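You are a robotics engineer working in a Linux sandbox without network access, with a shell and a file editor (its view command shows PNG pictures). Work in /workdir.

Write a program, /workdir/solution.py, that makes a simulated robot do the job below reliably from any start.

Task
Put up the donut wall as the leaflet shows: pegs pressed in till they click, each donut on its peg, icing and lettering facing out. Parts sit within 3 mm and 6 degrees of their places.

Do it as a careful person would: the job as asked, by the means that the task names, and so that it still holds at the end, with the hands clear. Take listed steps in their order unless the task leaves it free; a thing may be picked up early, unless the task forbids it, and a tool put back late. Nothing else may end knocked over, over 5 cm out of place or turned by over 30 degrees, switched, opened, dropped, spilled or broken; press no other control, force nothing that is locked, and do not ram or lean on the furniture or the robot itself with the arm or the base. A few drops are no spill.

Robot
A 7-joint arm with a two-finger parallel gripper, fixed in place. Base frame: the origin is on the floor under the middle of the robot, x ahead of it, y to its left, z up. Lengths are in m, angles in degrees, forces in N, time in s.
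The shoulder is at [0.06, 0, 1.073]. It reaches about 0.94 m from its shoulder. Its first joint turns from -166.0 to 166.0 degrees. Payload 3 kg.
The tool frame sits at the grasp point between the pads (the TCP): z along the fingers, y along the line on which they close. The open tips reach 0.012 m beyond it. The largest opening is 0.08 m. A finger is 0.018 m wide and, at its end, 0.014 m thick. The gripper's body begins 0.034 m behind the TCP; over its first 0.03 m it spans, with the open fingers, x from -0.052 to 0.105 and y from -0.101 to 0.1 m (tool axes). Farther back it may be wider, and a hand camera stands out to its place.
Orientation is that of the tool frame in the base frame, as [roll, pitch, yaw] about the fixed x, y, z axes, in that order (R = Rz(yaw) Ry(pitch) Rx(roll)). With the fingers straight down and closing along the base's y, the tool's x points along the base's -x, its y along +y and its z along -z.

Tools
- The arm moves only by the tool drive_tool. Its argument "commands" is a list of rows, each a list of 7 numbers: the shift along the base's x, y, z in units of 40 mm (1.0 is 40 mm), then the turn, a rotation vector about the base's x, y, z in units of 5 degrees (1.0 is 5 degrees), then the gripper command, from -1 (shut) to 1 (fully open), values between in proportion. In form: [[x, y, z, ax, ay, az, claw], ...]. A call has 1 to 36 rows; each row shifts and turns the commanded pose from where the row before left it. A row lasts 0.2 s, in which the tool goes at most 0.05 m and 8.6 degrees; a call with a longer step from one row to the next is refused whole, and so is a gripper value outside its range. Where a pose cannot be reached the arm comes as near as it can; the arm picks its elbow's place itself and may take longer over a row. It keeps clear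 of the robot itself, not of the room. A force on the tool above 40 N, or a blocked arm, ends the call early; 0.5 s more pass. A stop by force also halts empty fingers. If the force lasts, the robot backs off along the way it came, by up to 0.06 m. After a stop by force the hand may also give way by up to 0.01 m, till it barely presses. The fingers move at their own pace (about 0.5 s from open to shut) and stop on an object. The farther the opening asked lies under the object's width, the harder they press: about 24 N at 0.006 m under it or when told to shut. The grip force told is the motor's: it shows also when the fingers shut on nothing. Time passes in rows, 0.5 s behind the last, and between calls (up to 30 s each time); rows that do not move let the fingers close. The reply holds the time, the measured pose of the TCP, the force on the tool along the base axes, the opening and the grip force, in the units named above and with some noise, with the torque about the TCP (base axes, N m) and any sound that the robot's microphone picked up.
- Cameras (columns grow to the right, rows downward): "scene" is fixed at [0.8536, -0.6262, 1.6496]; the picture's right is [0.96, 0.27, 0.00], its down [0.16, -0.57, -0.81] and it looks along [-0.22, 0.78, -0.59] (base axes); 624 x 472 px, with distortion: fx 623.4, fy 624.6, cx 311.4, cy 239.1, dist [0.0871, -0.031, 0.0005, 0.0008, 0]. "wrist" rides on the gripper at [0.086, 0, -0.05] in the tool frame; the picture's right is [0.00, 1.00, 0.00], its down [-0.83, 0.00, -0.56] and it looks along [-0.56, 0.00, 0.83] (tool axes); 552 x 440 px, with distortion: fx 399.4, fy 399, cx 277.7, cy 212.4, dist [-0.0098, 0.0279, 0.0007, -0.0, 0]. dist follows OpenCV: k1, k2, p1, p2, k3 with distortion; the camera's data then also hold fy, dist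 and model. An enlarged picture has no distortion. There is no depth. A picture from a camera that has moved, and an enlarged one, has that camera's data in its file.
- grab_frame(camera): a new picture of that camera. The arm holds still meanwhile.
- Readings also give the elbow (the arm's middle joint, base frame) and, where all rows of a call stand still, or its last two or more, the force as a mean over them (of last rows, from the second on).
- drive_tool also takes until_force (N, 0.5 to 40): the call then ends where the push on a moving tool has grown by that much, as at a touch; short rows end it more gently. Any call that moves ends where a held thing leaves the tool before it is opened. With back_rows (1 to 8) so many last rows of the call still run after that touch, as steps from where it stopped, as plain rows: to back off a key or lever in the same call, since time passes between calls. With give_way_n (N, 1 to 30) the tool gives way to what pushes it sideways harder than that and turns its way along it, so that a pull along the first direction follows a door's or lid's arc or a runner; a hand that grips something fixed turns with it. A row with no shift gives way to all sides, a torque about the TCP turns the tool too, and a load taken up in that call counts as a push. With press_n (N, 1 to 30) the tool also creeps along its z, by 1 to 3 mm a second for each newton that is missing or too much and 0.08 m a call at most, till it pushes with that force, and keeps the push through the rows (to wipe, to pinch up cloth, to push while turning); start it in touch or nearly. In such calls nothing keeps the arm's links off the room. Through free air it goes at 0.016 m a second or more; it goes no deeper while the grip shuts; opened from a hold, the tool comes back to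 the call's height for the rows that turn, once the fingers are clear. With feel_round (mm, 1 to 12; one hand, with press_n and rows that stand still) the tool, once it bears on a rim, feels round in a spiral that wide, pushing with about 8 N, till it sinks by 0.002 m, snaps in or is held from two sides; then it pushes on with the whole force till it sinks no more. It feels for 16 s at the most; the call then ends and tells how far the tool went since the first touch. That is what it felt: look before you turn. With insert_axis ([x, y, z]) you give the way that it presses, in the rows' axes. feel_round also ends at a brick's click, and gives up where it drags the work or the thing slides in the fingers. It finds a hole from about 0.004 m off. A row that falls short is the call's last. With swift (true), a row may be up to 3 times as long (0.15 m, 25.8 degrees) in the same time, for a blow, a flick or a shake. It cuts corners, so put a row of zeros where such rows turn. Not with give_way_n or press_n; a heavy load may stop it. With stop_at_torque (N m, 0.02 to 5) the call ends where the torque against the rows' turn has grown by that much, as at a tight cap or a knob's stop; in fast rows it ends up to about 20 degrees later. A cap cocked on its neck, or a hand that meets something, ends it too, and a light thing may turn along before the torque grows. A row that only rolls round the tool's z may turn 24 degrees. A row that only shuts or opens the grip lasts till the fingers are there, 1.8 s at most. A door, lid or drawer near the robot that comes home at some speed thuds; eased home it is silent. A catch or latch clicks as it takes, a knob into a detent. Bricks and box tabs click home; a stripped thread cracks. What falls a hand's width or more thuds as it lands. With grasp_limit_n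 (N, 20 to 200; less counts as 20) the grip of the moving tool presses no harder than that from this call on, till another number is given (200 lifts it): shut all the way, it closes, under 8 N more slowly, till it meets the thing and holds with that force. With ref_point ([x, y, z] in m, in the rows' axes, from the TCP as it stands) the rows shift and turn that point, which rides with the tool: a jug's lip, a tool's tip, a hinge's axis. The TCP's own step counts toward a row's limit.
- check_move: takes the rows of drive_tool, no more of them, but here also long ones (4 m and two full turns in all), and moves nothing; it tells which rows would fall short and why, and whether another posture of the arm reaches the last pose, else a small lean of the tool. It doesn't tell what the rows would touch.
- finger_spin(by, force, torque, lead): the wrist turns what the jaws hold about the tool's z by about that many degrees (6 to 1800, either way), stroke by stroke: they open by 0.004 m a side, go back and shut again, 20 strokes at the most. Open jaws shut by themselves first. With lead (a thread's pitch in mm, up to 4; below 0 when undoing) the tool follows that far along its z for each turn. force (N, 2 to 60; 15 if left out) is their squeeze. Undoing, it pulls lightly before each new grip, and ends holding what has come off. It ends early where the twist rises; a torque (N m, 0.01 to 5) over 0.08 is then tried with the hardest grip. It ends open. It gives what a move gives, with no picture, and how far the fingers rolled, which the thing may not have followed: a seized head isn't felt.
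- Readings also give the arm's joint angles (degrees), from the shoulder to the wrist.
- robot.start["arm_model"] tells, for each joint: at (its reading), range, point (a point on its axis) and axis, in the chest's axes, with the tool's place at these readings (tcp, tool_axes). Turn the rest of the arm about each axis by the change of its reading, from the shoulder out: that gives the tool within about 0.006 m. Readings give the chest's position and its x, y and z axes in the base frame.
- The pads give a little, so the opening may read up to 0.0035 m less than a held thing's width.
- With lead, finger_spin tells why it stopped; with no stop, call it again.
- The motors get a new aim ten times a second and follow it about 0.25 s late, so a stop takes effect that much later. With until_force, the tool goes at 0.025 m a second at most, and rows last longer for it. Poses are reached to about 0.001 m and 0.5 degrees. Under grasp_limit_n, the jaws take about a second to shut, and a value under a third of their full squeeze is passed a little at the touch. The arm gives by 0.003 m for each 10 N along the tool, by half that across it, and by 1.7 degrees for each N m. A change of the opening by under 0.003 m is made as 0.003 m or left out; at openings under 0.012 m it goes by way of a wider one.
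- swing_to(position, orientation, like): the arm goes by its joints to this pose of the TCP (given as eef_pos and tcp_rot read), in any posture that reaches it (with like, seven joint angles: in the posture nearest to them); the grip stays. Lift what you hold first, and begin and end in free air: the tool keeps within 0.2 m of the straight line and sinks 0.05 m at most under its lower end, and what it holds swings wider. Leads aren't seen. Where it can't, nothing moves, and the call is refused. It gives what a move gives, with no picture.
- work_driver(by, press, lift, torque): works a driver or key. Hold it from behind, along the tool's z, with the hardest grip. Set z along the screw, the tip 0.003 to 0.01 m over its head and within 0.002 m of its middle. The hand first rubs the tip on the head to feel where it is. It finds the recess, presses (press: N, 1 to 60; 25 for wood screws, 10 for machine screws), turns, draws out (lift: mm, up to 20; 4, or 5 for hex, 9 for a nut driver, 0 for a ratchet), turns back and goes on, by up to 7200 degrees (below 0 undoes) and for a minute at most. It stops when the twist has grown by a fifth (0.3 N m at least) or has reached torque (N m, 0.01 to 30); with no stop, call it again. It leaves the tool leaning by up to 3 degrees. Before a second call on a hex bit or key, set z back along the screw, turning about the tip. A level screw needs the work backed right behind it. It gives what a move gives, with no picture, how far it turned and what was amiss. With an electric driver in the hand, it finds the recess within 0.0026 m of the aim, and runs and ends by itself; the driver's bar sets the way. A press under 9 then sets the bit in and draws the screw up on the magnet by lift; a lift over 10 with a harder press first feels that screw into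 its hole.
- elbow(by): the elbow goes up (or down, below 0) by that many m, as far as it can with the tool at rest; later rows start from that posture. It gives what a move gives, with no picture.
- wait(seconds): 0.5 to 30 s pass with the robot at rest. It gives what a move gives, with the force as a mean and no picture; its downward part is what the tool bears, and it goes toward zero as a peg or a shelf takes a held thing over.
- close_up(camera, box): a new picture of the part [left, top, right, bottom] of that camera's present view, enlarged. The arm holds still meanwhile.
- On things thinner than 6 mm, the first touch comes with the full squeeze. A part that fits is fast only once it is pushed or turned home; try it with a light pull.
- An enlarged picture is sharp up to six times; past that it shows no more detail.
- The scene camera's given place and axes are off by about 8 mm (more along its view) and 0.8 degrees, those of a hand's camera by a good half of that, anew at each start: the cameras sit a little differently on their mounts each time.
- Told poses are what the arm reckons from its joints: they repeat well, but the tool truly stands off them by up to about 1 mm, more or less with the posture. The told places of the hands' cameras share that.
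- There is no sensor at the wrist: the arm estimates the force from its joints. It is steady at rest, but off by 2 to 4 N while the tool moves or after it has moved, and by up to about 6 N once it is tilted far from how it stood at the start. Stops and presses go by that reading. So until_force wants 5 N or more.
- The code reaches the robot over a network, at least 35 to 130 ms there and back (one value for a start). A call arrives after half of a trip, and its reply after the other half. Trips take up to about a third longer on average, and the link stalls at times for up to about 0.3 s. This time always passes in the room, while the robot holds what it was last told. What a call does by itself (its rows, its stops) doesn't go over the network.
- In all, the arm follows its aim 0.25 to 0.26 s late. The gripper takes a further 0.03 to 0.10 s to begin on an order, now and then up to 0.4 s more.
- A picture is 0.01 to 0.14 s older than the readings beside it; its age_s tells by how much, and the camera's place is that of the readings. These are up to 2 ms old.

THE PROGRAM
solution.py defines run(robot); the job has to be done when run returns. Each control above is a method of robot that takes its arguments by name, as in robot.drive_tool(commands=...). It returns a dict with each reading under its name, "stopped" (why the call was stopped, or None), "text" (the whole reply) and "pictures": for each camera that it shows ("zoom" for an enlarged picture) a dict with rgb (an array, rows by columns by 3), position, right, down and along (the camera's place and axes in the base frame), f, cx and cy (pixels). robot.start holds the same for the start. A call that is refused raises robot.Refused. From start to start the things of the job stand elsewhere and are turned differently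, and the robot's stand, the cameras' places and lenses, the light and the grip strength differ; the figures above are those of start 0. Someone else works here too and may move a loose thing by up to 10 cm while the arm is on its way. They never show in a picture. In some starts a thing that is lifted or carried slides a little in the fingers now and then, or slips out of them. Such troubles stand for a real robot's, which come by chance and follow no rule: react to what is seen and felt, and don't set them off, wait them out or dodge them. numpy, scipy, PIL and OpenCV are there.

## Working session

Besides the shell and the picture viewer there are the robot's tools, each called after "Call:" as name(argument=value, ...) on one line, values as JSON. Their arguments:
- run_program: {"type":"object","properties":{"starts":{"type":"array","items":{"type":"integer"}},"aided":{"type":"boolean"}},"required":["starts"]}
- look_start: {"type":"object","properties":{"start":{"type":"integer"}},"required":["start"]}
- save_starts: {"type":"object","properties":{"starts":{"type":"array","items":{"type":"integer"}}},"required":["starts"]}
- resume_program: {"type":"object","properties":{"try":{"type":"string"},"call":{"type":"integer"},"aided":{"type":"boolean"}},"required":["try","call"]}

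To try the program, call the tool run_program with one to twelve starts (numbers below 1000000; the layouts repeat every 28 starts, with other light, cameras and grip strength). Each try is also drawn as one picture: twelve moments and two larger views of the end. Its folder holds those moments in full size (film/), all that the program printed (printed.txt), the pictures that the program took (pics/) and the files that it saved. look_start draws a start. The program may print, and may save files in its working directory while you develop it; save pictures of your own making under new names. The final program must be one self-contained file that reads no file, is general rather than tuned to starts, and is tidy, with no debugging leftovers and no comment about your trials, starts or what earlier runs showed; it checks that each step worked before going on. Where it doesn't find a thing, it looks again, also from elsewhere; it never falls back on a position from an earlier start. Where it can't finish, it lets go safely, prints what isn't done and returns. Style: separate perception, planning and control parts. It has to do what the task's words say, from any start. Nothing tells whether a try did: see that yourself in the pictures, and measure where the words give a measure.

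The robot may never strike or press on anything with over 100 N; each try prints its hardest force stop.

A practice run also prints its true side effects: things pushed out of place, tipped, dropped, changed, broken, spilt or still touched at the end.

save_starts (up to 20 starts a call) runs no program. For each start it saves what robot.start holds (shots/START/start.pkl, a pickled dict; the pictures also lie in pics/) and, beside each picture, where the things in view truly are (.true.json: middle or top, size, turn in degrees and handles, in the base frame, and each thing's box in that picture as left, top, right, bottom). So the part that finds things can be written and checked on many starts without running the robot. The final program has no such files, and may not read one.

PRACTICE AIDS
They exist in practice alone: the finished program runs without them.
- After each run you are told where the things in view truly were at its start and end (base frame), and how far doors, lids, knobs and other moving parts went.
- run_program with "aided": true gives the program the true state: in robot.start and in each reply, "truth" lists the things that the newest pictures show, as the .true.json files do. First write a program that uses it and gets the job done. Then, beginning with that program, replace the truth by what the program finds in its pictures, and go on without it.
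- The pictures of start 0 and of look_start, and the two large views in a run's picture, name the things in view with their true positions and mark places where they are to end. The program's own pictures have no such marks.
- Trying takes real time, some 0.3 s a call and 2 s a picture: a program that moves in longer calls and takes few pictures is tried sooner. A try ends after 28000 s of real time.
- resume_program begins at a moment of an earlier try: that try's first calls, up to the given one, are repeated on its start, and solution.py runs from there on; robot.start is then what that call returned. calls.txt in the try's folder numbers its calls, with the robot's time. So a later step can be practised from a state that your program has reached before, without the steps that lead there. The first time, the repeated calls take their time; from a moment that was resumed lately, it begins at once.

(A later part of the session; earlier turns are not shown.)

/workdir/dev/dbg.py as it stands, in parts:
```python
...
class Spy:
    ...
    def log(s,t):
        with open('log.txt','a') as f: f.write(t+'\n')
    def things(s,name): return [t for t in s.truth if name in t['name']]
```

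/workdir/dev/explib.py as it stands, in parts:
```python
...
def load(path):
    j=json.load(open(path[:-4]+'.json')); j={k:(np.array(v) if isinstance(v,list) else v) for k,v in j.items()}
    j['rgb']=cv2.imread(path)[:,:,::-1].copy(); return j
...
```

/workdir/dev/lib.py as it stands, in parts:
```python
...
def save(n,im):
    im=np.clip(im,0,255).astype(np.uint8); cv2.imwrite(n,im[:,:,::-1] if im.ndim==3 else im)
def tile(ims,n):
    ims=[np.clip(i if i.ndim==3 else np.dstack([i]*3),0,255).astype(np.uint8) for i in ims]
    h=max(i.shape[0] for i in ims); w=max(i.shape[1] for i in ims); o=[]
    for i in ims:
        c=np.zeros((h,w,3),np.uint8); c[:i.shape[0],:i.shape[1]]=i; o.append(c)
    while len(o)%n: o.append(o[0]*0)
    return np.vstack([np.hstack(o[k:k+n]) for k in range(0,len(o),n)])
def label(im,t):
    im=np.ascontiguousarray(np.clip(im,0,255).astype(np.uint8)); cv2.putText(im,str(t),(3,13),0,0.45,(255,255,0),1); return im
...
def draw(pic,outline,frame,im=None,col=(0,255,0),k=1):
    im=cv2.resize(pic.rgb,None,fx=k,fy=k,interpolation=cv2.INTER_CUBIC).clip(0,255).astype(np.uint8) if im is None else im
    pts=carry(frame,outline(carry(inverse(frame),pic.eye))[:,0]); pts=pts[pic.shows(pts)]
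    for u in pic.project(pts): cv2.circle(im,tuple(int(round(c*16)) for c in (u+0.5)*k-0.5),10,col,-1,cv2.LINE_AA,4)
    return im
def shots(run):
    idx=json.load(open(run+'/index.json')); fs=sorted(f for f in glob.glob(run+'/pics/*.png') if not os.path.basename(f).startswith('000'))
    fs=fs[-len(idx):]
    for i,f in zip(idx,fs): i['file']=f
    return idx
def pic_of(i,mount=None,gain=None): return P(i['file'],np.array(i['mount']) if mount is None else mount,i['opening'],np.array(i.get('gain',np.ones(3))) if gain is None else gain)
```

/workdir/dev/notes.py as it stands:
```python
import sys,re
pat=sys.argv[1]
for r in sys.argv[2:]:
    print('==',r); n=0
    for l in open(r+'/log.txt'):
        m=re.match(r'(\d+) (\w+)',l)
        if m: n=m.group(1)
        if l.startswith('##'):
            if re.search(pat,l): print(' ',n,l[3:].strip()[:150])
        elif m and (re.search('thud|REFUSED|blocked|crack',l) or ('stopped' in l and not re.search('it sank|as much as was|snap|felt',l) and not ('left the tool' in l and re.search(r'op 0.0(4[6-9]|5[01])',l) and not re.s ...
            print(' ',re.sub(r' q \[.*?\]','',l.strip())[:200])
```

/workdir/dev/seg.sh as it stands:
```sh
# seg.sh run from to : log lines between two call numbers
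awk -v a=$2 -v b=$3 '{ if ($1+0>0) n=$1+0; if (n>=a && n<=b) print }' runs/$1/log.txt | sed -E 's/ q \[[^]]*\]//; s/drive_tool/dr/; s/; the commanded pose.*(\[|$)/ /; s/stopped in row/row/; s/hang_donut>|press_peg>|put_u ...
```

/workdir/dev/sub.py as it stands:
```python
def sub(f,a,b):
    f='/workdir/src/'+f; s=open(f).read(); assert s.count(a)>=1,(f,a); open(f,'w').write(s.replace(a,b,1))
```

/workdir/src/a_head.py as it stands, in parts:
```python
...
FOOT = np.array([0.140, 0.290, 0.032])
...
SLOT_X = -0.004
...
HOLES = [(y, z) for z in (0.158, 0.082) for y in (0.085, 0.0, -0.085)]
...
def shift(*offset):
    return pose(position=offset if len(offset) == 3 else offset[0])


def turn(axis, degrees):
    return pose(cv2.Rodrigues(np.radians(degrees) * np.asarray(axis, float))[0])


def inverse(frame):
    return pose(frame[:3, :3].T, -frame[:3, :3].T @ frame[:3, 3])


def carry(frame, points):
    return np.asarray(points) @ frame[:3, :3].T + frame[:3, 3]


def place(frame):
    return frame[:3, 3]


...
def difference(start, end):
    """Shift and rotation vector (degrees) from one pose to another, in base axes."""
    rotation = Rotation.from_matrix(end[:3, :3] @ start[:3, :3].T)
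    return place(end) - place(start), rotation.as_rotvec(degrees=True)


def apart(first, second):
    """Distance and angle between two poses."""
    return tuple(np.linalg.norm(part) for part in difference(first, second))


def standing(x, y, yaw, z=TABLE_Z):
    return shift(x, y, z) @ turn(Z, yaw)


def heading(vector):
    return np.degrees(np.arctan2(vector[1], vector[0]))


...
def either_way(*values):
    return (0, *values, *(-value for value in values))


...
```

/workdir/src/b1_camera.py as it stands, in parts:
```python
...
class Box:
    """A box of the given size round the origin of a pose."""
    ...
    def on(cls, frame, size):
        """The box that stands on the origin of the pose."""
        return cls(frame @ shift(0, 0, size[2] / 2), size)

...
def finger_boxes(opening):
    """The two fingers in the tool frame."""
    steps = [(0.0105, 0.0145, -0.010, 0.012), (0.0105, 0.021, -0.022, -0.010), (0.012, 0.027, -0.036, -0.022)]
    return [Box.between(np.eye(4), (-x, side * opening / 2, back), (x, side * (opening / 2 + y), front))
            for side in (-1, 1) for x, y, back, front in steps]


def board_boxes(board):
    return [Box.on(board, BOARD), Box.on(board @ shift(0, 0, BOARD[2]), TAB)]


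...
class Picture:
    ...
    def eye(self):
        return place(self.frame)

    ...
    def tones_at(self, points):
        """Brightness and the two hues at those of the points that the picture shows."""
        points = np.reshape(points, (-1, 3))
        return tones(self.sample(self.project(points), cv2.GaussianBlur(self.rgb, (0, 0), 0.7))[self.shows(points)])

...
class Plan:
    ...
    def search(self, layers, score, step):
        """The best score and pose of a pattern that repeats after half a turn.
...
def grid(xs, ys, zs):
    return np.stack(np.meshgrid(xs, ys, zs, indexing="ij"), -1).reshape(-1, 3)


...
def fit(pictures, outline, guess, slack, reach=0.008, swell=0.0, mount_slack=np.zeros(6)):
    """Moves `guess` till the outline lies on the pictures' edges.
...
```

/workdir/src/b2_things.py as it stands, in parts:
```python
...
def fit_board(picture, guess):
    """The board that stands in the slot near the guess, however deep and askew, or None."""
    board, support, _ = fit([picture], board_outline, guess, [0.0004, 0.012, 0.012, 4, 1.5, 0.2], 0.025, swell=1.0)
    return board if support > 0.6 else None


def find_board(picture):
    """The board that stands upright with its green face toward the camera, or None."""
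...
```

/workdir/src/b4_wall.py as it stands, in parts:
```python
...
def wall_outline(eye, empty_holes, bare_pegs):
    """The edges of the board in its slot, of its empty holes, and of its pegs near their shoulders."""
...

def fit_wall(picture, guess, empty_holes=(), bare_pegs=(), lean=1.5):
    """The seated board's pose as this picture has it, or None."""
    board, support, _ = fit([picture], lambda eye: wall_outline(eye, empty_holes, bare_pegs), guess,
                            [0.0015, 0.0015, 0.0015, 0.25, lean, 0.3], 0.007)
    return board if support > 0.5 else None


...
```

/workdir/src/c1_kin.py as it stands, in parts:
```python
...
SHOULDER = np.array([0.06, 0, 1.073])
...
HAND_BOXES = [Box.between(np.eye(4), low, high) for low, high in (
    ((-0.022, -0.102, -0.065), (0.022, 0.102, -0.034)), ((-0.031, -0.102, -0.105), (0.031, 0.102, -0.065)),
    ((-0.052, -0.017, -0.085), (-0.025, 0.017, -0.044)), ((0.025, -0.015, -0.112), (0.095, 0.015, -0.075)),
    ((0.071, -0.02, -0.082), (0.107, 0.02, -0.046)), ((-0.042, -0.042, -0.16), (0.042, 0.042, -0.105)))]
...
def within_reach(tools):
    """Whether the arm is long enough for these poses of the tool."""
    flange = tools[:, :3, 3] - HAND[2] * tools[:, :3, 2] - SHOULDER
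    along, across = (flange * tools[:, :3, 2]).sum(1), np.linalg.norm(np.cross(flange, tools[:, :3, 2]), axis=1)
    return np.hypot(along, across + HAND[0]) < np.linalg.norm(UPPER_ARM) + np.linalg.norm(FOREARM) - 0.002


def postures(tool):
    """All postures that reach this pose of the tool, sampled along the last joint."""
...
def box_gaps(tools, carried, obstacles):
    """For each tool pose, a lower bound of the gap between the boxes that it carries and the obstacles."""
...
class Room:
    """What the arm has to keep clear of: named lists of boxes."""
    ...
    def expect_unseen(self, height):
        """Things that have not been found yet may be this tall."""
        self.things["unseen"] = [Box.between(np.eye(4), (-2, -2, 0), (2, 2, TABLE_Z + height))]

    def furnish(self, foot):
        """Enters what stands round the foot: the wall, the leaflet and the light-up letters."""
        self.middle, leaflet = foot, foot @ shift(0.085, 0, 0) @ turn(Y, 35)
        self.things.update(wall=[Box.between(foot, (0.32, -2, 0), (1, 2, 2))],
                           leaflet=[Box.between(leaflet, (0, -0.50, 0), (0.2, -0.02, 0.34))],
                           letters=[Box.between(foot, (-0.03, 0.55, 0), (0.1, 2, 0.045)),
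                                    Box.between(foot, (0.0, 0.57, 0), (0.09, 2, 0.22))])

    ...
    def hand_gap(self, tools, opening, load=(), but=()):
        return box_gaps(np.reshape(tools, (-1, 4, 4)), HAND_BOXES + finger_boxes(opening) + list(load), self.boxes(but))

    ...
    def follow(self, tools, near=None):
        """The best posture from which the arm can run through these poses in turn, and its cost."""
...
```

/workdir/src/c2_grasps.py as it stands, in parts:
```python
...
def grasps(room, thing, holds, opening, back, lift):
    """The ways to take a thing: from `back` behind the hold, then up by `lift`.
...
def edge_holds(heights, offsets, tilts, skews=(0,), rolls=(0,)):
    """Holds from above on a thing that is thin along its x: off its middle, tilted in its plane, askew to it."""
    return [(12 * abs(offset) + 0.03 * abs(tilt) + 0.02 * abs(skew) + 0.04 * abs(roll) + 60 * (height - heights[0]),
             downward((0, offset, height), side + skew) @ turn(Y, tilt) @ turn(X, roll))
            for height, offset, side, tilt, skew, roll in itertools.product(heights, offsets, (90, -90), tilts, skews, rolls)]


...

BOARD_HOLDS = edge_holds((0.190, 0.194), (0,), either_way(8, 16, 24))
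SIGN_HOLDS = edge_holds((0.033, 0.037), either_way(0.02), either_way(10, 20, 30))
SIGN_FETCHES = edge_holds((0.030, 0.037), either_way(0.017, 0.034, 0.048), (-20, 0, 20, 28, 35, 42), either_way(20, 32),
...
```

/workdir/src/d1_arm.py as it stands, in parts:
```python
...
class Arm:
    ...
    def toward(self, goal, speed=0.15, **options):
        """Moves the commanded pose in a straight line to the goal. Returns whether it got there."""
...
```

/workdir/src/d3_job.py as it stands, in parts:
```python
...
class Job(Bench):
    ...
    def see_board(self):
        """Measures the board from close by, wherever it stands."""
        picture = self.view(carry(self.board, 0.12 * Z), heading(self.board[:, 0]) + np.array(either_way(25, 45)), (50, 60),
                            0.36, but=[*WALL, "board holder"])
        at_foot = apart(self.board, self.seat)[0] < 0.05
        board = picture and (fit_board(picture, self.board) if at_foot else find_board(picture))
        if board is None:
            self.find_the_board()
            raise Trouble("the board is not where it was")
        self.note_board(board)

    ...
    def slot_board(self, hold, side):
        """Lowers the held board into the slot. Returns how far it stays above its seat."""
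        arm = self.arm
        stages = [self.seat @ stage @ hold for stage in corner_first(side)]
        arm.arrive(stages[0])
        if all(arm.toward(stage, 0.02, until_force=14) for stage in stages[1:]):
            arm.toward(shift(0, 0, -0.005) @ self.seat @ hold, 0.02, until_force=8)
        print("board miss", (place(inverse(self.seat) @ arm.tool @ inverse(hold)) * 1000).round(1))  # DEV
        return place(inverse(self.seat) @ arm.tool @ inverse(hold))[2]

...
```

```bash
cd /workdir && cat > dev/t59.py <<'E'
exec(open('/workdir/dev/lib.py').read())
items=[]
for r in sorted(glob.glob('runs/021*')+glob.glob('runs/023*')):
    if '021_start37' in r or not os.path.exists(r+'/state.json'): continue
    S=shots(r); foot=np.array(json.load(open(r+'/state.json'))['foot']); seat=foot@shift(SLOT_X,0,0.008); k=0
    for j,i in enumerate(S):
        T=[t for t in i['truth'] if t['name']=='peg board']
        if i['tag'].endswith('see_board>view') and T and k<4: items.append((r,j,i,seat,np.array(T[0]['centre']),T[0]['yaw'])); k+=1
ims=[]
for r,j,i,seat,c,yaw in items:
    p=pic_of(i)
    if np.linalg.norm(c[:2]-place(seat)[:2])<0.02:
        b,s,_=fit([p], board_outline, seat, [0.0004, 0.012, 0.012, 4, 1.5, 0.2], 0.025)
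        w,t=difference(np.eye(4),inverse(seat)@b); A=np.round([s,w[1]*1e3,w[2]*1e3,t[0],t[1]],1)
        b,s,_=fit([p], lambda eye: wall_outline(eye, range(6), ()), seat,[0.0015, 0.0015, 0.0015, 0.25, 1.5, 0.3], 0.007)
        w,t=difference(np.eye(4),inverse(seat)@b); print(r[5:],j,c[2],A,np.round([s,*(w*1e3),t[1]],1))
        if s<0.8: ims.append(label(draw(p,lambda eye: wall_outline(eye, range(6), ()),b),r+' %d'%j))
    else:
        b=find_board(p); e=None if b is None else (carry(inverse(b),c)[:2]*1e3).round(1)
        if e is None or np.abs(e).max()>3: print('   find',r[5:],j,e); ims.append(label(p.rgb if b is None else draw(p,board_outline,b),r+' %d'%j))
save('dev/g.png',tile([cv2.resize(i,None,fx=0.7,fy=0.7) for i in ims[:9]],3))
E
python dev/t59.py
```

```text
   find 021_start36 16 [1.6 3.2]
   find 021_start36 19 [1.8 3.4]
021_start38 12 0.856 [ 0.8 -3.  -8.6  0.3  2. ] [ 1.   0.2 -0.3 -1.3 -0. ]
   find 021_start39 27 None
   find 021_start39 40 None
021_start42 15 0.856 [ 0.8 -3.3 -8.2  0.4  1.8] [ 0.9  0.3 -0.5 -2.4  0.2]
021_start44 12 0.856 [  0.6  -0.4 -13.5  -0.2   4.2] [ 0.9  0.4 -0.2 -1.6  0.1]
021_start47 14 0.856 [ 0.8 -0.9 -7.9  0.7  1.9] [ 1.   0.7  1.1 -1.4  0. ]
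021_start48 20 0.856 [ 0.8 -1.8 -8.1  0.9  2. ] [ 1.   1.1 -0.3 -1.6 -0.2]
021_start48 21 0.856 [ 1.  -0.6 -1.7  0.  -0.1] [ 0.9  1.  -0.6 -1.5 -0.2]
021_start48 27 0.868 [ 0.8 -0.5  1.7  4.3  2.5] [ 0.3 -2.5 -2.6  0.4  1.3]
023_start29 12 0.856 [ 0.8 -1.9 -8.8  0.7  1.8] [ 1.   0.1  0.2 -2.6  0.1]
023_start29 14 0.856 [ 0.8 -1.8 -8.8  0.6  1.8] [ 1.   0.3  0.3 -2.5  0.1]
023_start29 16 0.856 [ 0.8 -2.5 -8.3  0.5  1.7] [ 1.   0.1 -0.3 -2.   0.1]
023_start32 12 0.856 [ 1.   0.3 -1.3  0.1  0.1] [ 1.   0.3  0.3 -1.3  0.2]
023_start36 13 0.856 [ 1.   0.2 -3.7  0.   0.2] [ 0.9  1.3  0.1 -3.6  0.1]
023_start37 14 0.856 [ 1.  -1.  -1.8  0.   0. ] [ 0.9  0.7 -1.  -1.9  0.1]
023_start39 12 0.856 [ 0.8 -1.5 -6.6  0.7  1.7] [ 1.   0.4  0.6 -1.   0.1]
023_start39 15 0.856 [ 0.8 -1.4 -8.   0.7  1.2] [ 1.   0.1  0.7 -1.3  0.1]
023_start39 17 0.856 [ 0.8 -1.1 -8.   0.8  1.3] [ 1.   0.2  0.8 -1.3  0.1]
023_start41 14 0.856 [ 0.8 -0.7 -8.4  0.8  2. ] [ 1.   0.9  1.  -2.2  0.1]
023_start41 16 0.856 [ 0.8 -0.4 -9.4  1.1  1.7] [ 1.   0.6  0.8 -2.4  0.1]
023_start41 18 0.856 [ 0.8 -0.4 -9.4  1.1  1.7] [ 1.   0.6  0.7 -2.6  0.2]
023_start47 14 0.856 [ 0.8 -1.1 -7.7  0.7  2. ] [ 1.   0.6  0.9 -1.4  0.1]
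023_start47 16 0.856 [ 0.8 -1.2 -7.5  0.6  1.8] [ 1.   0.3  0.9 -1.2  0.1]
023_start47 18 0.856 [ 0.8 -0.9 -7.6  0.6  1.9] [ 1.   0.4  1.1 -1.2  0.1]
023_start48 22 0.856 [ 1.   0.8 -2.  -0.   0.3] [ 0.9  1.   0.8 -1.9  0.2]
023_start53 14 0.856 [ 0.8 -1.6 -7.9  0.6  1.9] [ 1.   0.2  0.7 -2.1  0.3]
023_start53 16 0.856 [ 0.8 -1.5 -7.6  0.5  1.8] [ 0.9 -0.2  0.9 -1.9  0.4]
023_start53 18 0.856 [ 0.8 -1.6 -8.   0.6  2. ] [ 0.9  0.5  0.5 -2.1  0.3]
```

View /workdir/dev/g.png

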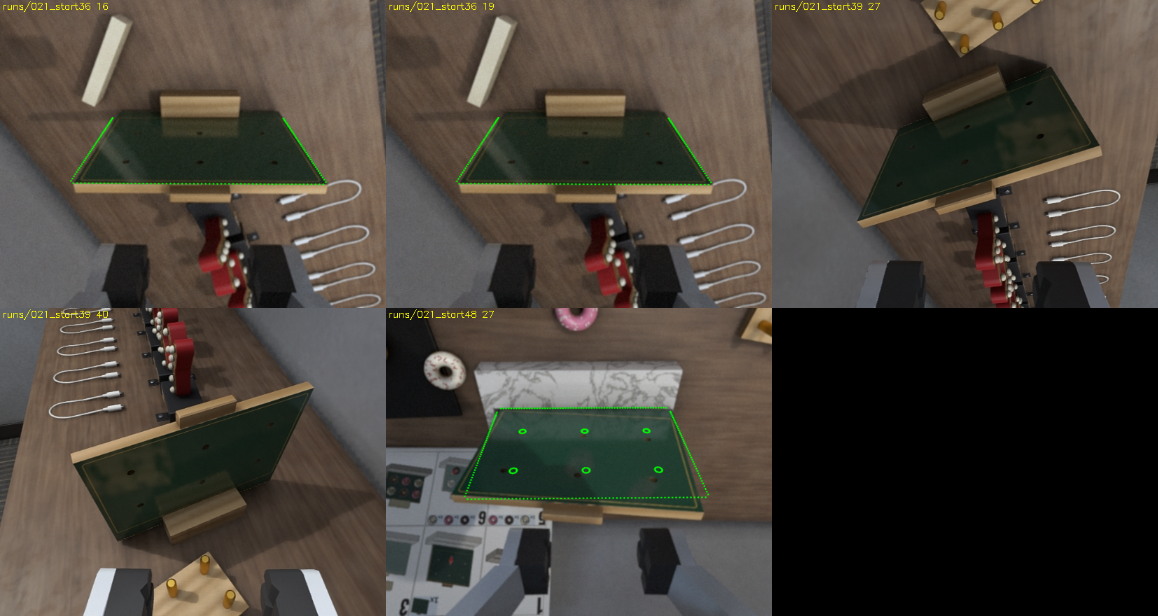

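```bash
cd /workdir && cat > dev/t60.py <<'E'
exec(open('/workdir/dev/lib.py').read())
S=shots('runs/021_start39')
for j in (27,40):
    i=S[j]; p=pic_of(i); t=[t for t in i['truth'] if t['name']=='peg board'][0]
    b=standing(*t['centre'][:2],t['yaw'],0.748)
    if b[:2,0]@(place(b)-p.eye)[:2]<0: b=b@turn(Z,180)
    for bb in (b,b@turn(Z,90)):
        s=p.tones_at(carry(bb,grid([-0.006],np.r_[-0.1:0.1:0.01],np.r_[0.05:0.18:0.01]))); print(j,np.round(i['gain'],2),np.percentile(s,[10,50,90],axis=1).round(0).T.tolist(),fit([p],board_outline,bb,[0.02,0.02,0,0,0,8],0.025)[1])
r='runs/023_start35'; S=shots(r); foot=np.array(json.load(open(r+'/state.json'))['foot']); seat=foot@shift(SLOT_X,0,0.008)
i=[i for i in S if i['tag'].endswith('see_board>view')][0]; b=find_board(pic_of(i)); print(place(b),heading(b[:,0]),heading(place(b)-SHOULDER))
room=Room(); room.furnish(foot); room.things['foot']=[Box.on(foot,FOOT)]; room.expect_unseen(0.06); room.things['board']=board_boxes(b)
for h in (0.19,0.194,0.198):
  for tilt in either_way(16,24,28,32):
    H=edge_holds((h,),(0,),(tilt,))
    for c,hold in H:
        t=b@hold; O=grasps(room,b,[(c,hold)],0.05,0.06,0.05)
        if within_reach(t[None])[0]: print(h,tilt,round(heading(hold[:,0])),'opts',len(O),[len(postures(x)) for x in (t@shift(0,0,-0.06),t,shift(0,0,0.05)@t)],O and room.follow(O[0].tools)[1],room.hand_gap([t],0.05).round(4),{k:box_gaps(t[None],HAND_BOXES+finger_boxes(0.05),v).round(3)[0] for k,v in room.things.items() if k in('letters','board')})
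E
python dev/t60.py
```

```text
27 [0.93 0.95 0.99] [[11.0, 14.0, 30.0], [-43.0, -11.0, 19.0], [-1.0, 42.0, 68.0]] 0.174496644295302
27 [0.93 0.95 0.99] [[11.0, 13.0, 16.0], [-42.0, -30.0, -8.0], [38.0, 54.0, 68.0]] 0.5704697986577181
40 [0.93 0.95 0.99] [[13.0, 17.0, 36.0], [-37.0, -4.0, 20.0], [-2.0, 37.0, 63.0]] 0.12751677852348994
40 [0.93 0.95 0.99] [[12.0, 14.0, 18.0], [-38.0, -27.0, -4.0], [36.0, 52.0, 64.0]] 0.5906040268456376
[0.3315 0.7998 0.748 ] 121.94678675562322 71.25287815650944
0.19 16 -90 opts 0 [35, 12, 0] [] [0.0007] {'letters': np.float64(0.07), 'board': np.float64(0.001)}
0.19 24 -90 opts 0 [50, 42, 42] [] [-0.002] {'letters': np.float64(0.07), 'board': np.float64(-0.002)}
0.19 28 -90 opts 0 [51, 48, 48] [] [-0.003] {'letters': np.float64(0.07), 'board': np.float64(-0.003)}
0.19 32 -90 opts 0 [58, 53, 52] [] [-0.0039] {'letters': np.float64(0.07), 'board': np.float64(-0.004)}
0.19 -16 90 opts 0 [35, 12, 0] [] [0.0007] {'letters': np.float64(0.07), 'board': np.float64(0.001)}
0.19 -24 90 opts 0 [50, 42, 42] [] [-0.0115] {'letters': np.float64(0.07), 'board': np.float64(-0.011)}
0.19 -28 90 opts 0 [51, 48, 48] [] [-0.0196] {'letters': np.float64(0.07), 'board': np.float64(-0.02)}
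0.19 -32 90 opts 0 [58, 53, 52] [] [-0.026] {'letters': np.float64(0.07), 'board': np.float64(-0.026)}
0.194 16 -90 opts 1 [35, 12, 0] inf [0.0046] {'letters': np.float64(0.071), 'board': np.float64(0.005)}
0.194 24 -90 opts 0 [50, 42, 38] [] [0.0017] {'letters': np.float64(0.071), 'board': np.float64(0.002)}
0.194 28 -90 opts 0 [53, 48, 44] [] [0.0005] {'letters': np.float64(0.071), 'board': np.float64(0.0)}
0.194 32 -90 opts 0 [58, 53, 50] [] [-0.0006] {'letters': np.float64(0.071), 'board': np.float64(-0.001)}
0.194 -16 90 opts 1 [35, 12, 0] inf [0.0046] {'letters': np.float64(0.071), 'board': np.float64(0.005)}
0.194 -24 90 opts 0 [50, 42, 38] [] [-0.0075] {'letters': np.float64(0.071), 'board': np.float64(-0.007)}
0.194 -28 90 opts 0 [53, 48, 44] [] [-0.0156] {'letters': np.float64(0.071), 'board': np.float64(-0.016)}
0.194 -32 90 opts 0 [58, 53, 50] [] [-0.0237] {'letters': np.float64(0.071), 'board': np.float64(-0.024)}
0.198 16 -90 opts 1 [35, 8, 0] inf [0.0086] {'letters': np.float64(0.072), 'board': np.float64(0.009)}
0.198 24 -90 opts 1 [50, 42, 39] 0.08203375378489104 [0.0054] {'letters': np.float64(0.071), 'board': np.float64(0.005)}
0.198 28 -90 opts 1 [54, 48, 46] 0.08354446878897517 [0.004] {'letters': np.float64(0.071), 'board': np.float64(0.004)}
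0.198 32 -90 opts 1 [58, 54, 50] 0.0870784786233259 [0.0028] {'letters': np.float64(0.071), 'board': np.float64(0.003)}
0.198 -16 90 opts 1 [35, 8, 0] inf [0.0086] {'letters': np.float64(0.072), 'board': np.float64(0.009)}
0.198 -24 90 opts 0 [50, 42, 39] [] [-0.0035] {'letters': np.float64(0.071), 'board': np.float64(-0.003)}
0.198 -28 90 opts 0 [54, 48, 46] [] [-0.0116] {'letters': np.float64(0.071), 'board': np.float64(-0.012)}
0.198 -32 90 opts 0 [58, 54, 50] [] [-0.0197] {'letters': np.float64(0.071), 'board': np.float64(-0.02)}
```

```bash
cd /workdir && python - <<'E'
exec(open('dev/sub.py').read())
sub('c2_grasps.py','''BOARD_HOLDS = edge_holds((0.190, 0.194), (0,), either_way(8, 16, 24))
''','''BOARD_HOLDS = [(cost + 100 * abs(hold[1, 3]), hold)
               for cost, hold in edge_holds((0.190, 0.194, 0.198), either_way(0.02), either_way(8, 16, 24, 32, 40))]
''')
sub('b2_things.py','[0.0004, 0.012, 0.012, 4, 1.5, 0.2], 0.025, swell=1.0)','[0.0004, 0.012, 0.012, 4, 1.5, 0.2], 0.025)')
sub('b4_wall.py','''def fit_wall(picture, guess, empty_holes=(), bare_pegs=(), lean=1.5):''','''def fit_wall(picture, guess, empty_holes, bare_pegs, enough=0.5):''')
sub('b4_wall.py','''[0.0015, 0.0015, 0.0015, 0.25, lean, 0.3], 0.007)
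    return board if support > 0.5 else None''','''[0.0015, 0.0015, 0.0015, 0.25, 1.5, 0.3], 0.007)
    return board if support > enough else None''')
sub('d3_job.py','''        at_foot = apart(self.board, self.seat)[0] < 0.05
        board = picture and (fit_board(picture, self.board) if at_foot else find_board(picture))
''','''        if picture and apart(self.board, self.seat)[0] < 0.05:
            board = fit_wall(picture, self.seat, range(len(HOLES)), (), 0.8)
            board = fit_board(picture, self.board) if board is None else board
        else:
            board = picture and find_board(picture)
''')
sub('d3_job.py','''        if all(arm.toward(stage, 0.02, until_force=14) for stage in stages[1:]):
            arm.toward(shift(0, 0, -0.005) @ self.seat @ hold, 0.02, until_force=8)
''','''        if all(arm.toward(stage, 0.02, until_force=14) for stage in stages[1:]):
            if arm.toward(shift(0, 0, -0.008) @ self.seat @ hold, 0.02, until_force=8):
                return np.inf
''')
sub('d3_job.py','''"""Lowers the held board into the slot. Returns how far it stays above its seat."""''','''"""Lowers the held board into the slot. Returns how far above its seat it comes to bear."""''')
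E
python dev/notes.py ':|INJECT|LIES|measured' runs/023_start36 runs/023_start32 | cut -c1-150
```

```text
== runs/023_start36
  214 measured pink [ 0.6529 -0.2765  0.756 ] 1.0 2 0.75
  229 INJECT [-0.222 -0.249  0.115] 0
  234 hang_donut: it slipped out of the fingers
  236 LIES pink  [-0.189  0.08   0.01 ] tilt 0
  236 LIES brown [-0.215 -0.025  0.01 ] tilt 0
  236 LIES white [-0.228 -0.266  0.015] tilt 13
  236 LIES pink  [-0.235 -0.229  0.023] tilt 46
  236 LIES brown [-0.024 -0.203  0.01 ] tilt 0
  245 measured pink [ 0.3902 -0.0881  0.7606] 44.0 2 0.78
  262 INJECT [-0.204 -0.198  0.091] 0
  267 hang_donut: it slipped out of the fingers
  269 LIES white [-0.228 -0.267  0.015] tilt 13
  269 LIES white [-0.12  -0.129  0.01 ] tilt 0
  269 LIES pink  [-0.193 -0.218  0.01 ] tilt 0
  269 LIES brown [-0.024 -0.203  0.01 ] tilt 0
  279 measured pink [ 0.4318 -0.0784  0.7498] 2.0 2 0.72
  293 INJECT [-0.22  -0.193  0.091] 0
  298 hang_donut: it slipped out of the fingers
  300 LIES brown [-0.215 -0.025  0.01 ] tilt 0
  300 LIES white [-0.228 -0.267  0.015] tilt 13
  300 LIES white [-0.12  -0.129  0.01 ] tilt 0
  300 LIES pink  [-0.227 -0.201  0.01 ] tilt 0
  300 LIES brown [-0.024 -0.203  0.01 ] tilt 0
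  308 measured pink [ 0.3977 -0.0609  0.7494] 1.0 2 0.68
  321 INJECT [-0.242 -0.234  0.104] 0
  326 hang_donut: it slipped out of the fingers
  328 LIES brown [-0.215 -0.025  0.01 ] tilt 0
  328 LIES white [-0.228 -0.267  0.015] tilt 13
  328 LIES pink  [-0.254 -0.235  0.021] tilt 38
  328 LIES brown [-0.024 -0.203  0.01 ] tilt 0
  337 measured pink [ 0.3712 -0.0948  0.7596] 36.0 2 0.7
  354 hang_donut: it slipped out of the fingers
  356 LIES brown [-0.215 -0.025  0.01 ] tilt 0
  356 LIES white [-0.228 -0.267  0.015] tilt 13
  356 LIES white [-0.12  -0.129  0.01 ] tilt 0
  356 LIES pink  [-0.19  -0.213  0.01 ] tilt 0
  356 LIES brown [-0.024 -0.203  0.01 ] tilt 0
  365 measured pink [ 0.4342 -0.0733  0.7502] 1.0 2 0.68
  378 drive_tool  t 536 p [0.4338, -0.0728, 0.7637] F [0.1, 0.9, -0.1] op 0.0542 g 0.1 stopped in row 2: the held thing left the tool; the commanded p
  380 INJECT [-0.191 -0.215  0.102] 0
  385 hang_donut: it slipped out of the fingers
  387 LIES brown [-0.215 -0.025  0.01 ] tilt 0
  387 LIES white [-0.228 -0.267  0.015] tilt 13
  387 LIES white [-0.12  -0.129  0.01 ] tilt 0
  387 LIES pink  [-0.191 -0.215  0.01 ] tilt 0
  387 LIES brown [-0.024 -0.203  0.01 ] tilt 0
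  392 measured brown [0.4102 0.1149 0.7491] 1.0 2 0.63
  406 INJECT [-0.229 -0.038  0.096] 0
  411 hang_donut: it slipped out of the fingers
  413 LIES pink  [-0.189  0.08   0.01 ] tilt 0
  413 LIES brown [-0.23  -0.041  0.01 ] tilt 0
  413 LIES white [-0.228 -0.267  0.015] tilt 13
  413 LIES white [-0.12  -0.129  0.01 ] tilt 0
  413 LIES pink  [-0.191 -0.215  0.01 ] tilt 0
  413 LIES brown [-0.024 -0.203  0.01 ] tilt 0
  421 measured brown [ 0.6013 -0.0627  0.7493] 1.0 2 0.68
  438 REFUSED swing_to it found no way there; nothing moved
  440 REFUSED swing_to it found no way there; nothing moved
  442 REFUSED swing_to it found no way there; nothing moved
  456 measured white [ 0.3974 -0.126   0.7545] 13.0 2 0.87
  494 measured white [0.5049 0.0109 0.7496] 1.0 2 0.8
  511 hang_donut: it slipped out of the fingers
  513 LIES pink  [-0.189  0.08   0.01 ] tilt 0
  513 LIES brown [-0.23  -0.041  0.01 ] tilt 0
  513 LIES white [-0.136 -0.03   0.01 ] tilt 0
  513 LIES pink  [-0.191 -0.215  0.01 ] tilt 0
  523 measured white [0.4885 0.11   0.7497] 1.0 2 0.74
  552 measured pink [0.4363 0.2206 0.7498] 3.0 2 0.69
  560 drive_tool {'grasp_limit_n': 20} t 764 p [0.4362, 0.22, 0.7535] F [0.3, 1.5, -0.5] op 0.0507 g 0.1 stopped in row 1: the held thing left the too
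  583 measured brown [0.3955 0.0993 0.7477] 2.0 2 0.6
  583 hang_donut: the donut is out of reach
  587 measured brown [0.3949 0.0994 0.7484] 1.0 2 0.67
  587 hang_donut: the donut is out of reach
  591 measured brown [0.395  0.0992 0.7486] 1.0 2 0.6
  591 hang_donut: the donut is out of reach
  595 measured brown [0.3955 0.0995 0.7485] 1.0 2 0.61
  595 hang_donut: the donut is out of reach
  599 measured brown [0.3951 0.0992 0.7477] 3.0 2 0.65
  599 hang_donut: the donut is out of reach
  603 measured brown [0.3954 0.0993 0.7481] 2.0 2 0.58
  603 hang_donut: the donut is out of reach
  659 measured pink [ 0.4339 -0.0746  0.7498] 1.0 2 0.76
  691 measured brown [0.3953 0.0993 0.748 ] 2.0 2 0.62
  691 hang_donut: the donut is out of reach
  695 measured brown [0.3954 0.0995 0.7486] 1.0 2 0.59
  695 hang_donut: the donut is out of reach
  699 measured brown [0.3954 0.0994 0.7481] 0.0 2 0.58
  699 hang_donut: the donut is out of reach
  703 measured brown [0.3953 0.0995 0.7482] 1.0 2 0.61
  703 hang_donut: the donut is out of reach
  707 measured brown [0.3956 0.0995 0.748 ] 2.0 2 0.57
  707 hang_donut: the donut is out of reach
  711 measured brown [0.3955 0.0992 0.7479] 3.0 2 0.63
  711 hang_donut: the donut is out of reach
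  719 LIES brown [-0.23  -0.041  0.01 ] tilt 0
== runs/023_start32
  148 press_peg: it slipped out of the fingers
  150 LIES pink  [ 0.02  -0.402  0.017] tilt 0
  150 LIES brown [-0.195 -0.008  0.01 ] tilt 0
  150 LIES white [-0.186 -0.14   0.01 ] tilt 0
  150 LIES white [-0.078 -0.3    0.017] tilt 0
  150 LIES pink  [ 0.021 -0.254  0.017] tilt 0
  150 LIES brown [-0.08  -0.402  0.017] tilt 0
  197 press_peg: no peg is within reach
  199 press_peg: no peg is within reach
  201 press_peg: no peg is within reach
  203 press_peg: no peg is within reach
  205 press_peg: no peg is within reach
  207 press_peg: no peg is within reach
  217 measured pink [0.8181 0.3012 0.7577] 1.0 2 0.81
  235 INJECT [-0.018 -0.281  0.145] 0
  240 hang_donut: it slipped out of the fingers
  242 LIES pink  [ 0.02  -0.402  0.017] tilt 0
  242 LIES brown [-0.195 -0.008  0.01 ] tilt 0
  242 LIES white [-0.186 -0.14   0.01 ] tilt 0
  242 LIES white [-0.078 -0.3    0.017] tilt 0
  242 LIES pink  [ 0.058 -0.264  0.017] tilt 180
  242 LIES brown [-0.08  -0.402  0.017] tilt 0
  248 measured pink [0.9215 0.1955 0.7583] 1.0 2 0.91
  278 hang_donut: the donut had to be laid out first
  283 measured pink [0.3989 0.409  0.751 ] 1.0 2 0.79
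  297 INJECT [-0.215  0.168  0.124] 0
  302 hang_donut: it slipped out of the fingers
  304 LIES pink  [-0.237  0.174  0.01 ] tilt 0
  304 LIES brown [-0.195 -0.008  0.01 ] tilt 0
  304 LIES white [-0.186 -0.14   0.01 ] tilt 0
  304 LIES white [-0.078 -0.3    0.017] tilt 0
  304 LIES pink  [ 0.058 -0.264  0.017] tilt 180
  304 LIES brown [-0.08  -0.402  0.017] tilt 0
  315 measured dough [0.8526 0.3207 0.7576] 7.0 2 0.76
  321 hang_donut: the donut is not where it was
  326 measured dough [0.8516 0.3206 0.7581] 7.0 2 0.68
  332 hang_donut: the donut is not where it was
  338 measured dough [0.8514 0.3202 0.7584] 8.0 2 0.7
  344 hang_donut: the donut is not where it was
  351 measured brown [0.492  0.322  0.7503] 1.0 2 0.75
  364 INJECT [-0.209  0.028  0.089] 0
  369 hang_donut: it slipped out of the fingers
  371 LIES pink  [-0.237  0.174  0.01 ] tilt 0
  371 LIES brown [-0.21   0.026  0.01 ] tilt 0
  371 LIES white [-0.186 -0.14   0.01 ] tilt 0
  371 LIES white [-0.078 -0.3    0.017] tilt 0
  371 LIES pink  [ 0.058 -0.264  0.017] tilt 180
  371 LIES brown [-0.08  -0.402  0.017] tilt 0
  377 measured brown [0.851  0.1246 0.7573] 1.0 2 0.77
  391 INJECT [-0.107 -0.205  0.176] 0
  396 hang_donut: it slipped out of the fingers
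  398 LIES pink  [-0.237  0.174  0.01 ] tilt 0
  398 LIES brown [-0.21   0.026  0.01 ] tilt 0
  398 LIES white [-0.186 -0.14   0.01 ] tilt 0
  398 LIES white [-0.078 -0.3    0.017] tilt 0
  398 LIES pink  [ 0.058 -0.264  0.017] tilt 180
  406 measured dough [0.852  0.3203 0.7577] 7.0 2 0.72
  412 hang_donut: the donut is not where it was
  418 measured dough [0.8518 0.3203 0.7583] 8.0 2 0.69
  424 hang_donut: the donut is not where it was
  430 measured dough [0.852  0.3202 0.758 ] 7.0 2 0.72
  436 hang_donut: the donut is not where it was
  442 measured dough [0.8524 0.3208 0.7575] 7.0 2 0.77
  448 hang_donut: the donut is not where it was
  454 measured white [0.5915 0.2345 0.7505] 1.0 2 0.92
  485 measured dough [0.6442 0.2126 0.7503] 3.0 2 0.75
  487 hang_donut: found no free place for the donut
  492 measured dough [0.6439 0.2122 0.7505] 1.0 2 0.77
  494 hang_donut: found no free place for the donut
  499 measured dough [0.644  0.2121 0.7503] 1.0 2 0.77
  501 hang_donut: found no free place for the donut
  506 measured dough [0.6441 0.2123 0.7501] 1.0 2 0.8
  508 hang_donut: found no free place for the donut
  513 measured dough [0.6441 0.2122 0.75  ] 1.0 2 0.84
  515 hang_donut: found no free place for the donut
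  520 measured dough [0.6438 0.2121 0.7505] 1.0 2 0.75
  522 hang_donut: found no free place for the donut
  527 measured dough [0.6442 0.2124 0.7499] 1.0 2 0.86
  529 hang_donut: found no free place for the donut
  534 measured dough [0.6438 0.2122 0.7502] 1.0 2 0.84
  536 hang_donut: found no free place for the donut
  541 measured dough [0.6439 0.212  0.7502] 1.0 2 0.76
  543 hang_donut: found no free place for the donut
  548 measured dough [0.6441 0.2122 0.7502] 1.0 2 0.78
  550 hang_donut: found no free place for the donut
  555 measured dough [0.644  0.2122 0.7503] 1.0 2 0.81
  557 hang_donut: found no free place for the donut
  562 measured dough [0.6439 0.2121 0.7502] 1.0 2 0.81
  564 hang_donut: found no free place for the donut
  572 LIES pink  [-0.237  0.174  0.01 ] tilt 0
  572 LIES brown [-0.21   0.026  0.01 ] tilt 0
  572 LIES white [-0.078 -0.3    0.017] tilt 0
  572 LIES pink  [ 0.058 -0.264  0.017] tilt 180
  572 LIES brown [-0.165 -0.193  0.01 ] tilt 180
```

```bash
cd /workdir && cat > dev/drops.py <<'E'
import sys,re
for r in sys.argv[1:]:
    print('==',r); n=0; old=set(); last=None; cnt=0
    def out(t):
        global last,cnt
        k=re.sub(r'^\d+ ','',t)
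        if k==last: cnt+=1; return
        if cnt: print('      x',cnt+1)
        cnt=0; last=k; print(' ',t[:150])
    for l in open(r+'/log.txt'):
        m=re.match(r'(\d+) (\w+)',l)
        if m: n=m.group(1)
        if l.startswith('## LIES'):
            k=l[8:].strip(); kk=re.sub(r'(\.\d\d)\d',r'\1',k)
            if kk not in old and (not k.endswith('tilt 0') or not re.search(r'0\.01[ 7]\]',k)): out(n+' LIES '+k)
            old.add(kk)
        elif l.startswith('##') and re.search(r': |INJECT|FAIL',l): out(n+' '+l[3:].strip())
        elif m and re.search('blocked|crack|above 40|force on the tool (was|is)',l): out(re.sub(r' q \[.*?\]','',l.strip()))
    if cnt: print('      x',cnt+1)
E
python dev/drops.py runs/023_start37 runs/023_start39 runs/023_start48 runs/023_start29
```

```text
== runs/023_start37
  237 INJECT [-0.125 -0.232  0.212] 0
  242 hang_donut: it slipped out of the fingers
  268 INJECT [-0.178 -0.106  0.081] 0
  273 hang_donut: it slipped out of the fingers
  295 INJECT [-0.18  -0.249  0.154] 0
  300 hang_donut: it slipped out of the fingers
  302 LIES pink  [-0.127 -0.267  0.034] tilt 90
  302 LIES white [-0.21  -0.235  0.017] tilt 19
  326 INJECT [-0.206 -0.099  0.091] 0
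  331 hang_donut: it slipped out of the fingers
  333 LIES pink  [-0.202 -0.116  0.019] tilt 27
  360 INJECT [-0.2   -0.118  0.088] 0
  365 hang_donut: it slipped out of the fingers
  367 LIES pink  [-0.204 -0.115  0.018] tilt 24
  391 INJECT [-0.127 -0.05   0.171] 0
  396 hang_donut: it slipped out of the fingers
  520 hang_donut: no pink donut was found
      x 2
  567 hang_donut: the donut has left the fingers
  626 hang_donut: no brown donut was found
      x 2
  683 move_donut: the board is not where it was
  694 hang_donut: the donut is out of reach
  704 hang_donut: the donut is not where it was
      x 2
  774 hang_donut: the donut is out of reach
  784 hang_donut: the donut is not where it was
  797 hang_donut: the donut is out of reach
      x 2
  825 hang_donut: the donut is not where it was
      x 2
  843 hang_donut: the donut is out of reach
      x 2
  873 hang_donut: no pink donut was found
  958 hang_donut: no brown donut was found
  975 hang_donut: the donut is out of reach
  1028 hang_donut: the donut is not where it was
  1088 hang_donut: no brown donut was found
  1124 hang_donut: found no free place for the donut
      x 18
  1269 LIES pink  [-0.165 -0.07   0.01 ] tilt 180
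  1269 LIES brown [-0.112 -0.079  0.01 ] tilt 180
== runs/023_start39
  55 put_up_board: the board is not where it was
      x 4
  255 INJECT [-0.204  0.025  0.138] 0
  260 hang_donut: it slipped out of the fingers
  262 LIES white [ 0.028 -0.276  0.015] tilt 12
  284 INJECT [-0.206 -0.319  0.094] 0
  289 hang_donut: it slipped out of the fingers
  291 LIES white [-0.097 -0.221  0.014] tilt 10
  314 INJECT [-0.124 -0.003  0.156] 0
  319 hang_donut: it slipped out of the fingers
  321 LIES pink  [-0.157  0.022  0.01 ] tilt 180
  340 INJECT [-0.22  -0.326  0.08 ] 0
  345 hang_donut: it slipped out of the fingers
  367 INJECT [-0.24  -0.174  0.114] 0
  372 hang_donut: it slipped out of the fingers
  394 INJECT [-0.245 -0.181  0.086] 0
  399 hang_donut: it slipped out of the fingers
  502 hang_donut: the donut had to be laid out first
  540 hang_donut: found no free place for the donut
      x 18
== runs/023_start48
  36 ready_sign: it slipped out of the fingers
  38 LIES brown [-0.079 -0.4    0.016] tilt 16
  38 LIES white [-0.052 -0.204  0.016] tilt 16
  38 LIES brown [-0.248 -0.363  0.013] tilt 8
  101 put_up_sign: the sign was not found
      x 2
  278 INJECT [-0.186 -0.005  0.082] 0
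  283 hang_donut: it slipped out of the fingers
  309 INJECT [-0.233  0.089  0.085] 0
  314 hang_donut: it slipped out of the fingers
  335 INJECT [-0.228 -0.061  0.103] 0
  340 hang_donut: it slipped out of the fingers
  397 INJECT [-0.128 -0.014  0.106] 0
  402 hang_donut: it slipped out of the fingers
  404 LIES brown [-0.11  -0.076  0.027] tilt 90
  427 INJECT [-0.223 -0.293  0.092] 0
  432 hang_donut: it slipped out of the fingers
  443 hang_donut: the donut is not where it was
  462 INJECT [-0.124  0.012  0.127] 0
  467 hang_donut: it slipped out of the fingers
  498 hang_donut: no brown donut was found
  612 hang_donut: the donut is not where it was
  618 hang_donut: the donut is out of reach
  633 hang_donut: the donut is not where it was
  712 move_donut: the hung donut is out of reach
  753 hang_donut: the donut had to be laid out first
  790 move_donut: the hung donut is out of reach
== runs/023_start29
  50 put_up_board: the board is not where it was
      x 4
  236 INJECT [-0.18   0.147  0.192] 0
  241 hang_donut: it slipped out of the fingers
  243 LIES pink  [-0.076 -0.005  0.027] tilt 90
  243 LIES white [ 0.039 -0.283  0.016] tilt 14
  243 LIES brown [-0.081 -0.209  0.016] tilt 17
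  262 INJECT [-0.25  -0.403  0.101] 0
  267 hang_donut: it slipped out of the fingers
  289 INJECT [-0.213 -0.288  0.087] 0
  294 hang_donut: it slipped out of the fingers
  316 INJECT [-0.185 -0.073  0.135] 0
  321 hang_donut: it slipped out of the fingers
  323 LIES pink  [-0.13 -0.1   0.01] tilt 180
  334 hang_donut: the donut is out of reach
  341 hang_donut: found no free place for the donut
  358 INJECT [-0.237 -0.115  0.08 ] 0
  363 hang_donut: it slipped out of the fingers
  379 hang_donut: the fingers met something
  474 hang_donut: the donut had to be laid out first
  493 INJECT [-0.219  0.125  0.232] 0
  498 hang_donut: it slipped out of the fingers
  508 hang_donut: the donut is out of reach
  516 hang_donut: found no free place for the donut
      x 5
  554 hang_donut: the donut is out of reach
  562 hang_donut: found no free place for the donut
      x 5
  603 hang_donut: the donut is out of reach
  611 hang_donut: found no free place for the donut
      x 2
  625 hang_donut: the donut is out of reach
  683 hang_donut: the donut is not where it was
  692 hang_donut: found no free place for the donut
  698 hang_donut: the donut is out of reach
  706 hang_donut: found no free place for the donut
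      x 2
  720 hang_donut: the donut is out of reach
      x 3
  737 hang_donut: found no free place for the donut
  742 hang_donut: the donut is out of reach
      x 2
  754 hang_donut: found no free place for the donut
  760 hang_donut: the donut is out of reach
  768 hang_donut: found no free place for the donut
  773 hang_donut: the donut is out of reach
  781 hang_donut: found no free place for the donut
  786 hang_donut: the donut is out of reach
      x 2
  798 hang_donut: found no free place for the donut
      x 3
  822 hang_donut: the donut is out of reach
  830 hang_donut: found no free place for the donut
      x 2
```

```bash
cd /workdir && sh dev/seg.sh 023_start32 139 150 170; echo; sh dev/seg.sh 023_start48 27 39 170; echo; sh dev/seg.sh 023_start36 349 354 150; sh dev/seg.sh 023_start36 506 511 150;  sh dev/seg.sh 023_start37 560 567 150; grep -a -n "above\|40 N" runs/023_start48/log.txt | cut -c1-250
```

```text
139 swing_to  t 220 p [0.3959, 0.5437, 0.938] F [2.7, 1.2, 1.1] op 0.0302 g 0.2  
140 swing_to  t 222 p [0.3597, 0.5949, 0.8452] F [0.5, 0.6, 1.9] op 0.0302 g 0.3  
141 PIC #25 take_peg
142 dr  t 223 p [0.3611, 0.594, 0.8198] F [1.9, 0.0, 1.9] op 0.0302 g 0.0  
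143 dr {'until_force': 9} t 225 p [0.3603, 0.5941, 0.7894] F [-0.5, 0.3, 1.1] op 0.0302 g 0.1  
144 dr  t 226 p [0.3603, 0.5941, 0.7896] F [-0.6, 0.3, 1.2] op 0.0302 g 0.1  
145 dr {'grasp_limit_n': 200} t 227 p [0.3603, 0.5941, 0.7895] F [-0.7, 0.3, 1.1] op 0.0120 g 30.9  
146 dr  t 229 p [0.3607, 0.5943, 0.81] F [1.2, -0.5, 1.5] op 0.0120 g 31.1  
147 dr  t 230 p [0.3608, 0.5937, 0.8645] F [1.5, -0.3, 0.1] op 0.0120 g 31.3  
148 swing_to  t 232 p [0.3936, 0.5612, 0.8681] F [2.3, 0.4, 1.3] op 0.0000 g 23.1 the held thing left the tool 
## press_peg: it slipped out of the fingers
149 wait {'seconds': 2} t 235 p [0.3936, 0.5612, 0.868] F [2.3, 0.5, 1.4] op 0.0000 g 22.3  
150 PIC #26 
## LIES pink  [ 0.02  -0.402  0.017] tilt 0
## LIES brown [-0.195 -0.008  0.01 ] tilt 0
## LIES white [-0.186 -0.14   0.01 ] tilt 0
## LIES white [-0.078 -0.3    0.017] tilt 0
## LIES pink  [ 0.021 -0.254  0.017] tilt 0
## LIES brown [-0.08  -0.402  0.017] tilt 0

27 PIC #10 ready_sign>fetch_sign>free_places>survey>view
28 swing_to  t 54 p [0.5062, 0.527, 1.0173] F [-0.7, 1.1, -0.1] op 0.0799 g 0.0  
29 swing_to  t 56 p [0.5726, 0.6369, 0.8338] F [-0.5, 0.6, -0.4] op 0.0799 g 0.1  
30 PIC #11 ready_sign>fetch_sign>take_sign
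31 dr  t 57 p [0.5744, 0.6472, 0.8056] F [0.4, 0.3, -0.7] op 0.0750 g 0.1  
32 dr {'until_force': 9} t 59 p [0.5768, 0.6565, 0.7769] F [0.1, 0.3, -0.1] op 0.0750 g 0.1  
33 dr  t 60 p [0.5767, 0.6564, 0.7767] F [0.0, 0.2, -0.3] op 0.0750 g 0.0  
34 dr {'grasp_limit_n': 200} t 61 p [0.5768, 0.6564, 0.7768] F [0.9, 0.4, -0.2] op 0.0200 g 26.1  
35 dr  t 62 p [0.5768, 0.6567, 0.8272] F [-0.3, 1.6, -2.6] op 0.0200 g 25.8  
36 swing_to  t 66 p [0.4862, 0.7042, 0.8567] F [-0.8, 1.2, -2.0] op 0.0000 g 20.0 the held thing left the tool 
## ready_sign: it slipped out of the fingers
37 wait {'seconds': 2} t 69 p [0.4865, 0.7041, 0.8568] F [-0.7, 1.2, -2.0] op 0.0000 g 20.1  
38 PIC #12 
## LIES pink  [-0.138 -0.019  0.01 ] tilt 0
## LIES brown [-0.079 -0.4    0.016] tilt 16
## LIES white [-0.083 -0.303  0.017] tilt 0
## LIES white [-0.052 -0.204  0.016] tilt 16
## LIES pink  [-0.213  0.106  0.01 ] tilt 0
## LIES brown [-0.248 -0.363  0.013] tilt 8
39 PIC #13 

349 wait {'seconds': 0.5} t 499 p [0.3699, -0.0934, 0.7642] F [0.6, 0.7, 0.6] op 0.0499 g 2.9  
350 wait {'seconds': 0.5} t 500 p [0.3699, -0.0934, 0.7642] F [0.5, 0.8, 0.6] op 0.0499 g 2.6  
## clasp 0.0499 [2.7, 2.3, 2.9, 2.6]
351 PIC #71 take_donut>clasp
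352 dr  t 502 p [0.3701, -0.0938, 0.8243] F [0.7, 3.1, -0.7] op 0.0503 g 3.6  
353 swing_to  t 505 p [0.4371, -0.0595, 0.8675] F [1.4, 0.7, -1.0] op 0.0499 g 0.0  
354 PIC #72 begin>travel>_swing>_note
## slid [ -4.3  -2.1 -23. ] 0.29
## hang_donut: it slipped out of the fingers
506 wait {'seconds': 0.5} t 687 p [0.5035, 0.0118, 0.7554] F [-0.5, 1.9, -0.2] op 0.0519 g 5.2  
## clasp 0.0519 [3.8, 4.0, 4.6, 5.2]
507 PIC #112 take_donut>clasp
508 dr  t 689 p [0.503, 0.012, 0.8157] F [0.5, 2.1, 0.1] op 0.0519 g 4.9  
509 swing_to  t 692 p [0.4302, 0.0191, 0.8293] F [1.0, 2.4, -1.7] op 0.0515 g 3.5  
510 swing_to  t 694 p [0.4578, 0.1364, 0.8521] F [0.7, 3.4, 1.0] op 0.0503 g 0.0 the held thing left the tool 
511 PIC #113 begin>travel>_swing>_note
## slid [-8.5 -5.6 -0.6] 0.26
## hang_donut: it slipped out of the fingers
560 PIC #132 take_donut>clasp
561 dr  t 878 p [0.7025, 0.2765, 0.8202] F [1.6, -0.8, -4.8] op 0.0511 g 2.4  
562 swing_to  t 884 p [0.6926, 0.2826, 0.8569] F [1.0, -0.7, -4.0] op 0.0511 g 1.8  
563 swing_to  t 886 p [0.5696, 0.3773, 0.8713] F [1.6, -0.9, -2.7] op 0.0507 g 1.6  
564 swing_to  t 888 p [0.551, 0.3717, 0.8899] F [1.1, -0.9, -2.1] op 0.0507 g 1.0  
565 swing_to  t 890 p [0.5495, 0.407, 0.8306] F [0.1, -1.1, -1.3] op 0.0507 g 1.6  
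566 PIC #133 hang_donut
## slid [-0.1 -8.3  0.6] 0.42
567 PIC #134 hang_donut
## hang_donut: the donut has left the fingers
753:648 drive_tool {'grasp_limit_n': 20} t 958 p [0.4682, 0.421, 0.7559] F [-1.2, 1.1, 1.7] op 0.0507 g 1.4 q [14, 42, 26, 119, -59, 18, 43] stopped in row 1: the force on the tool passed its limit at 40 N (the  
```

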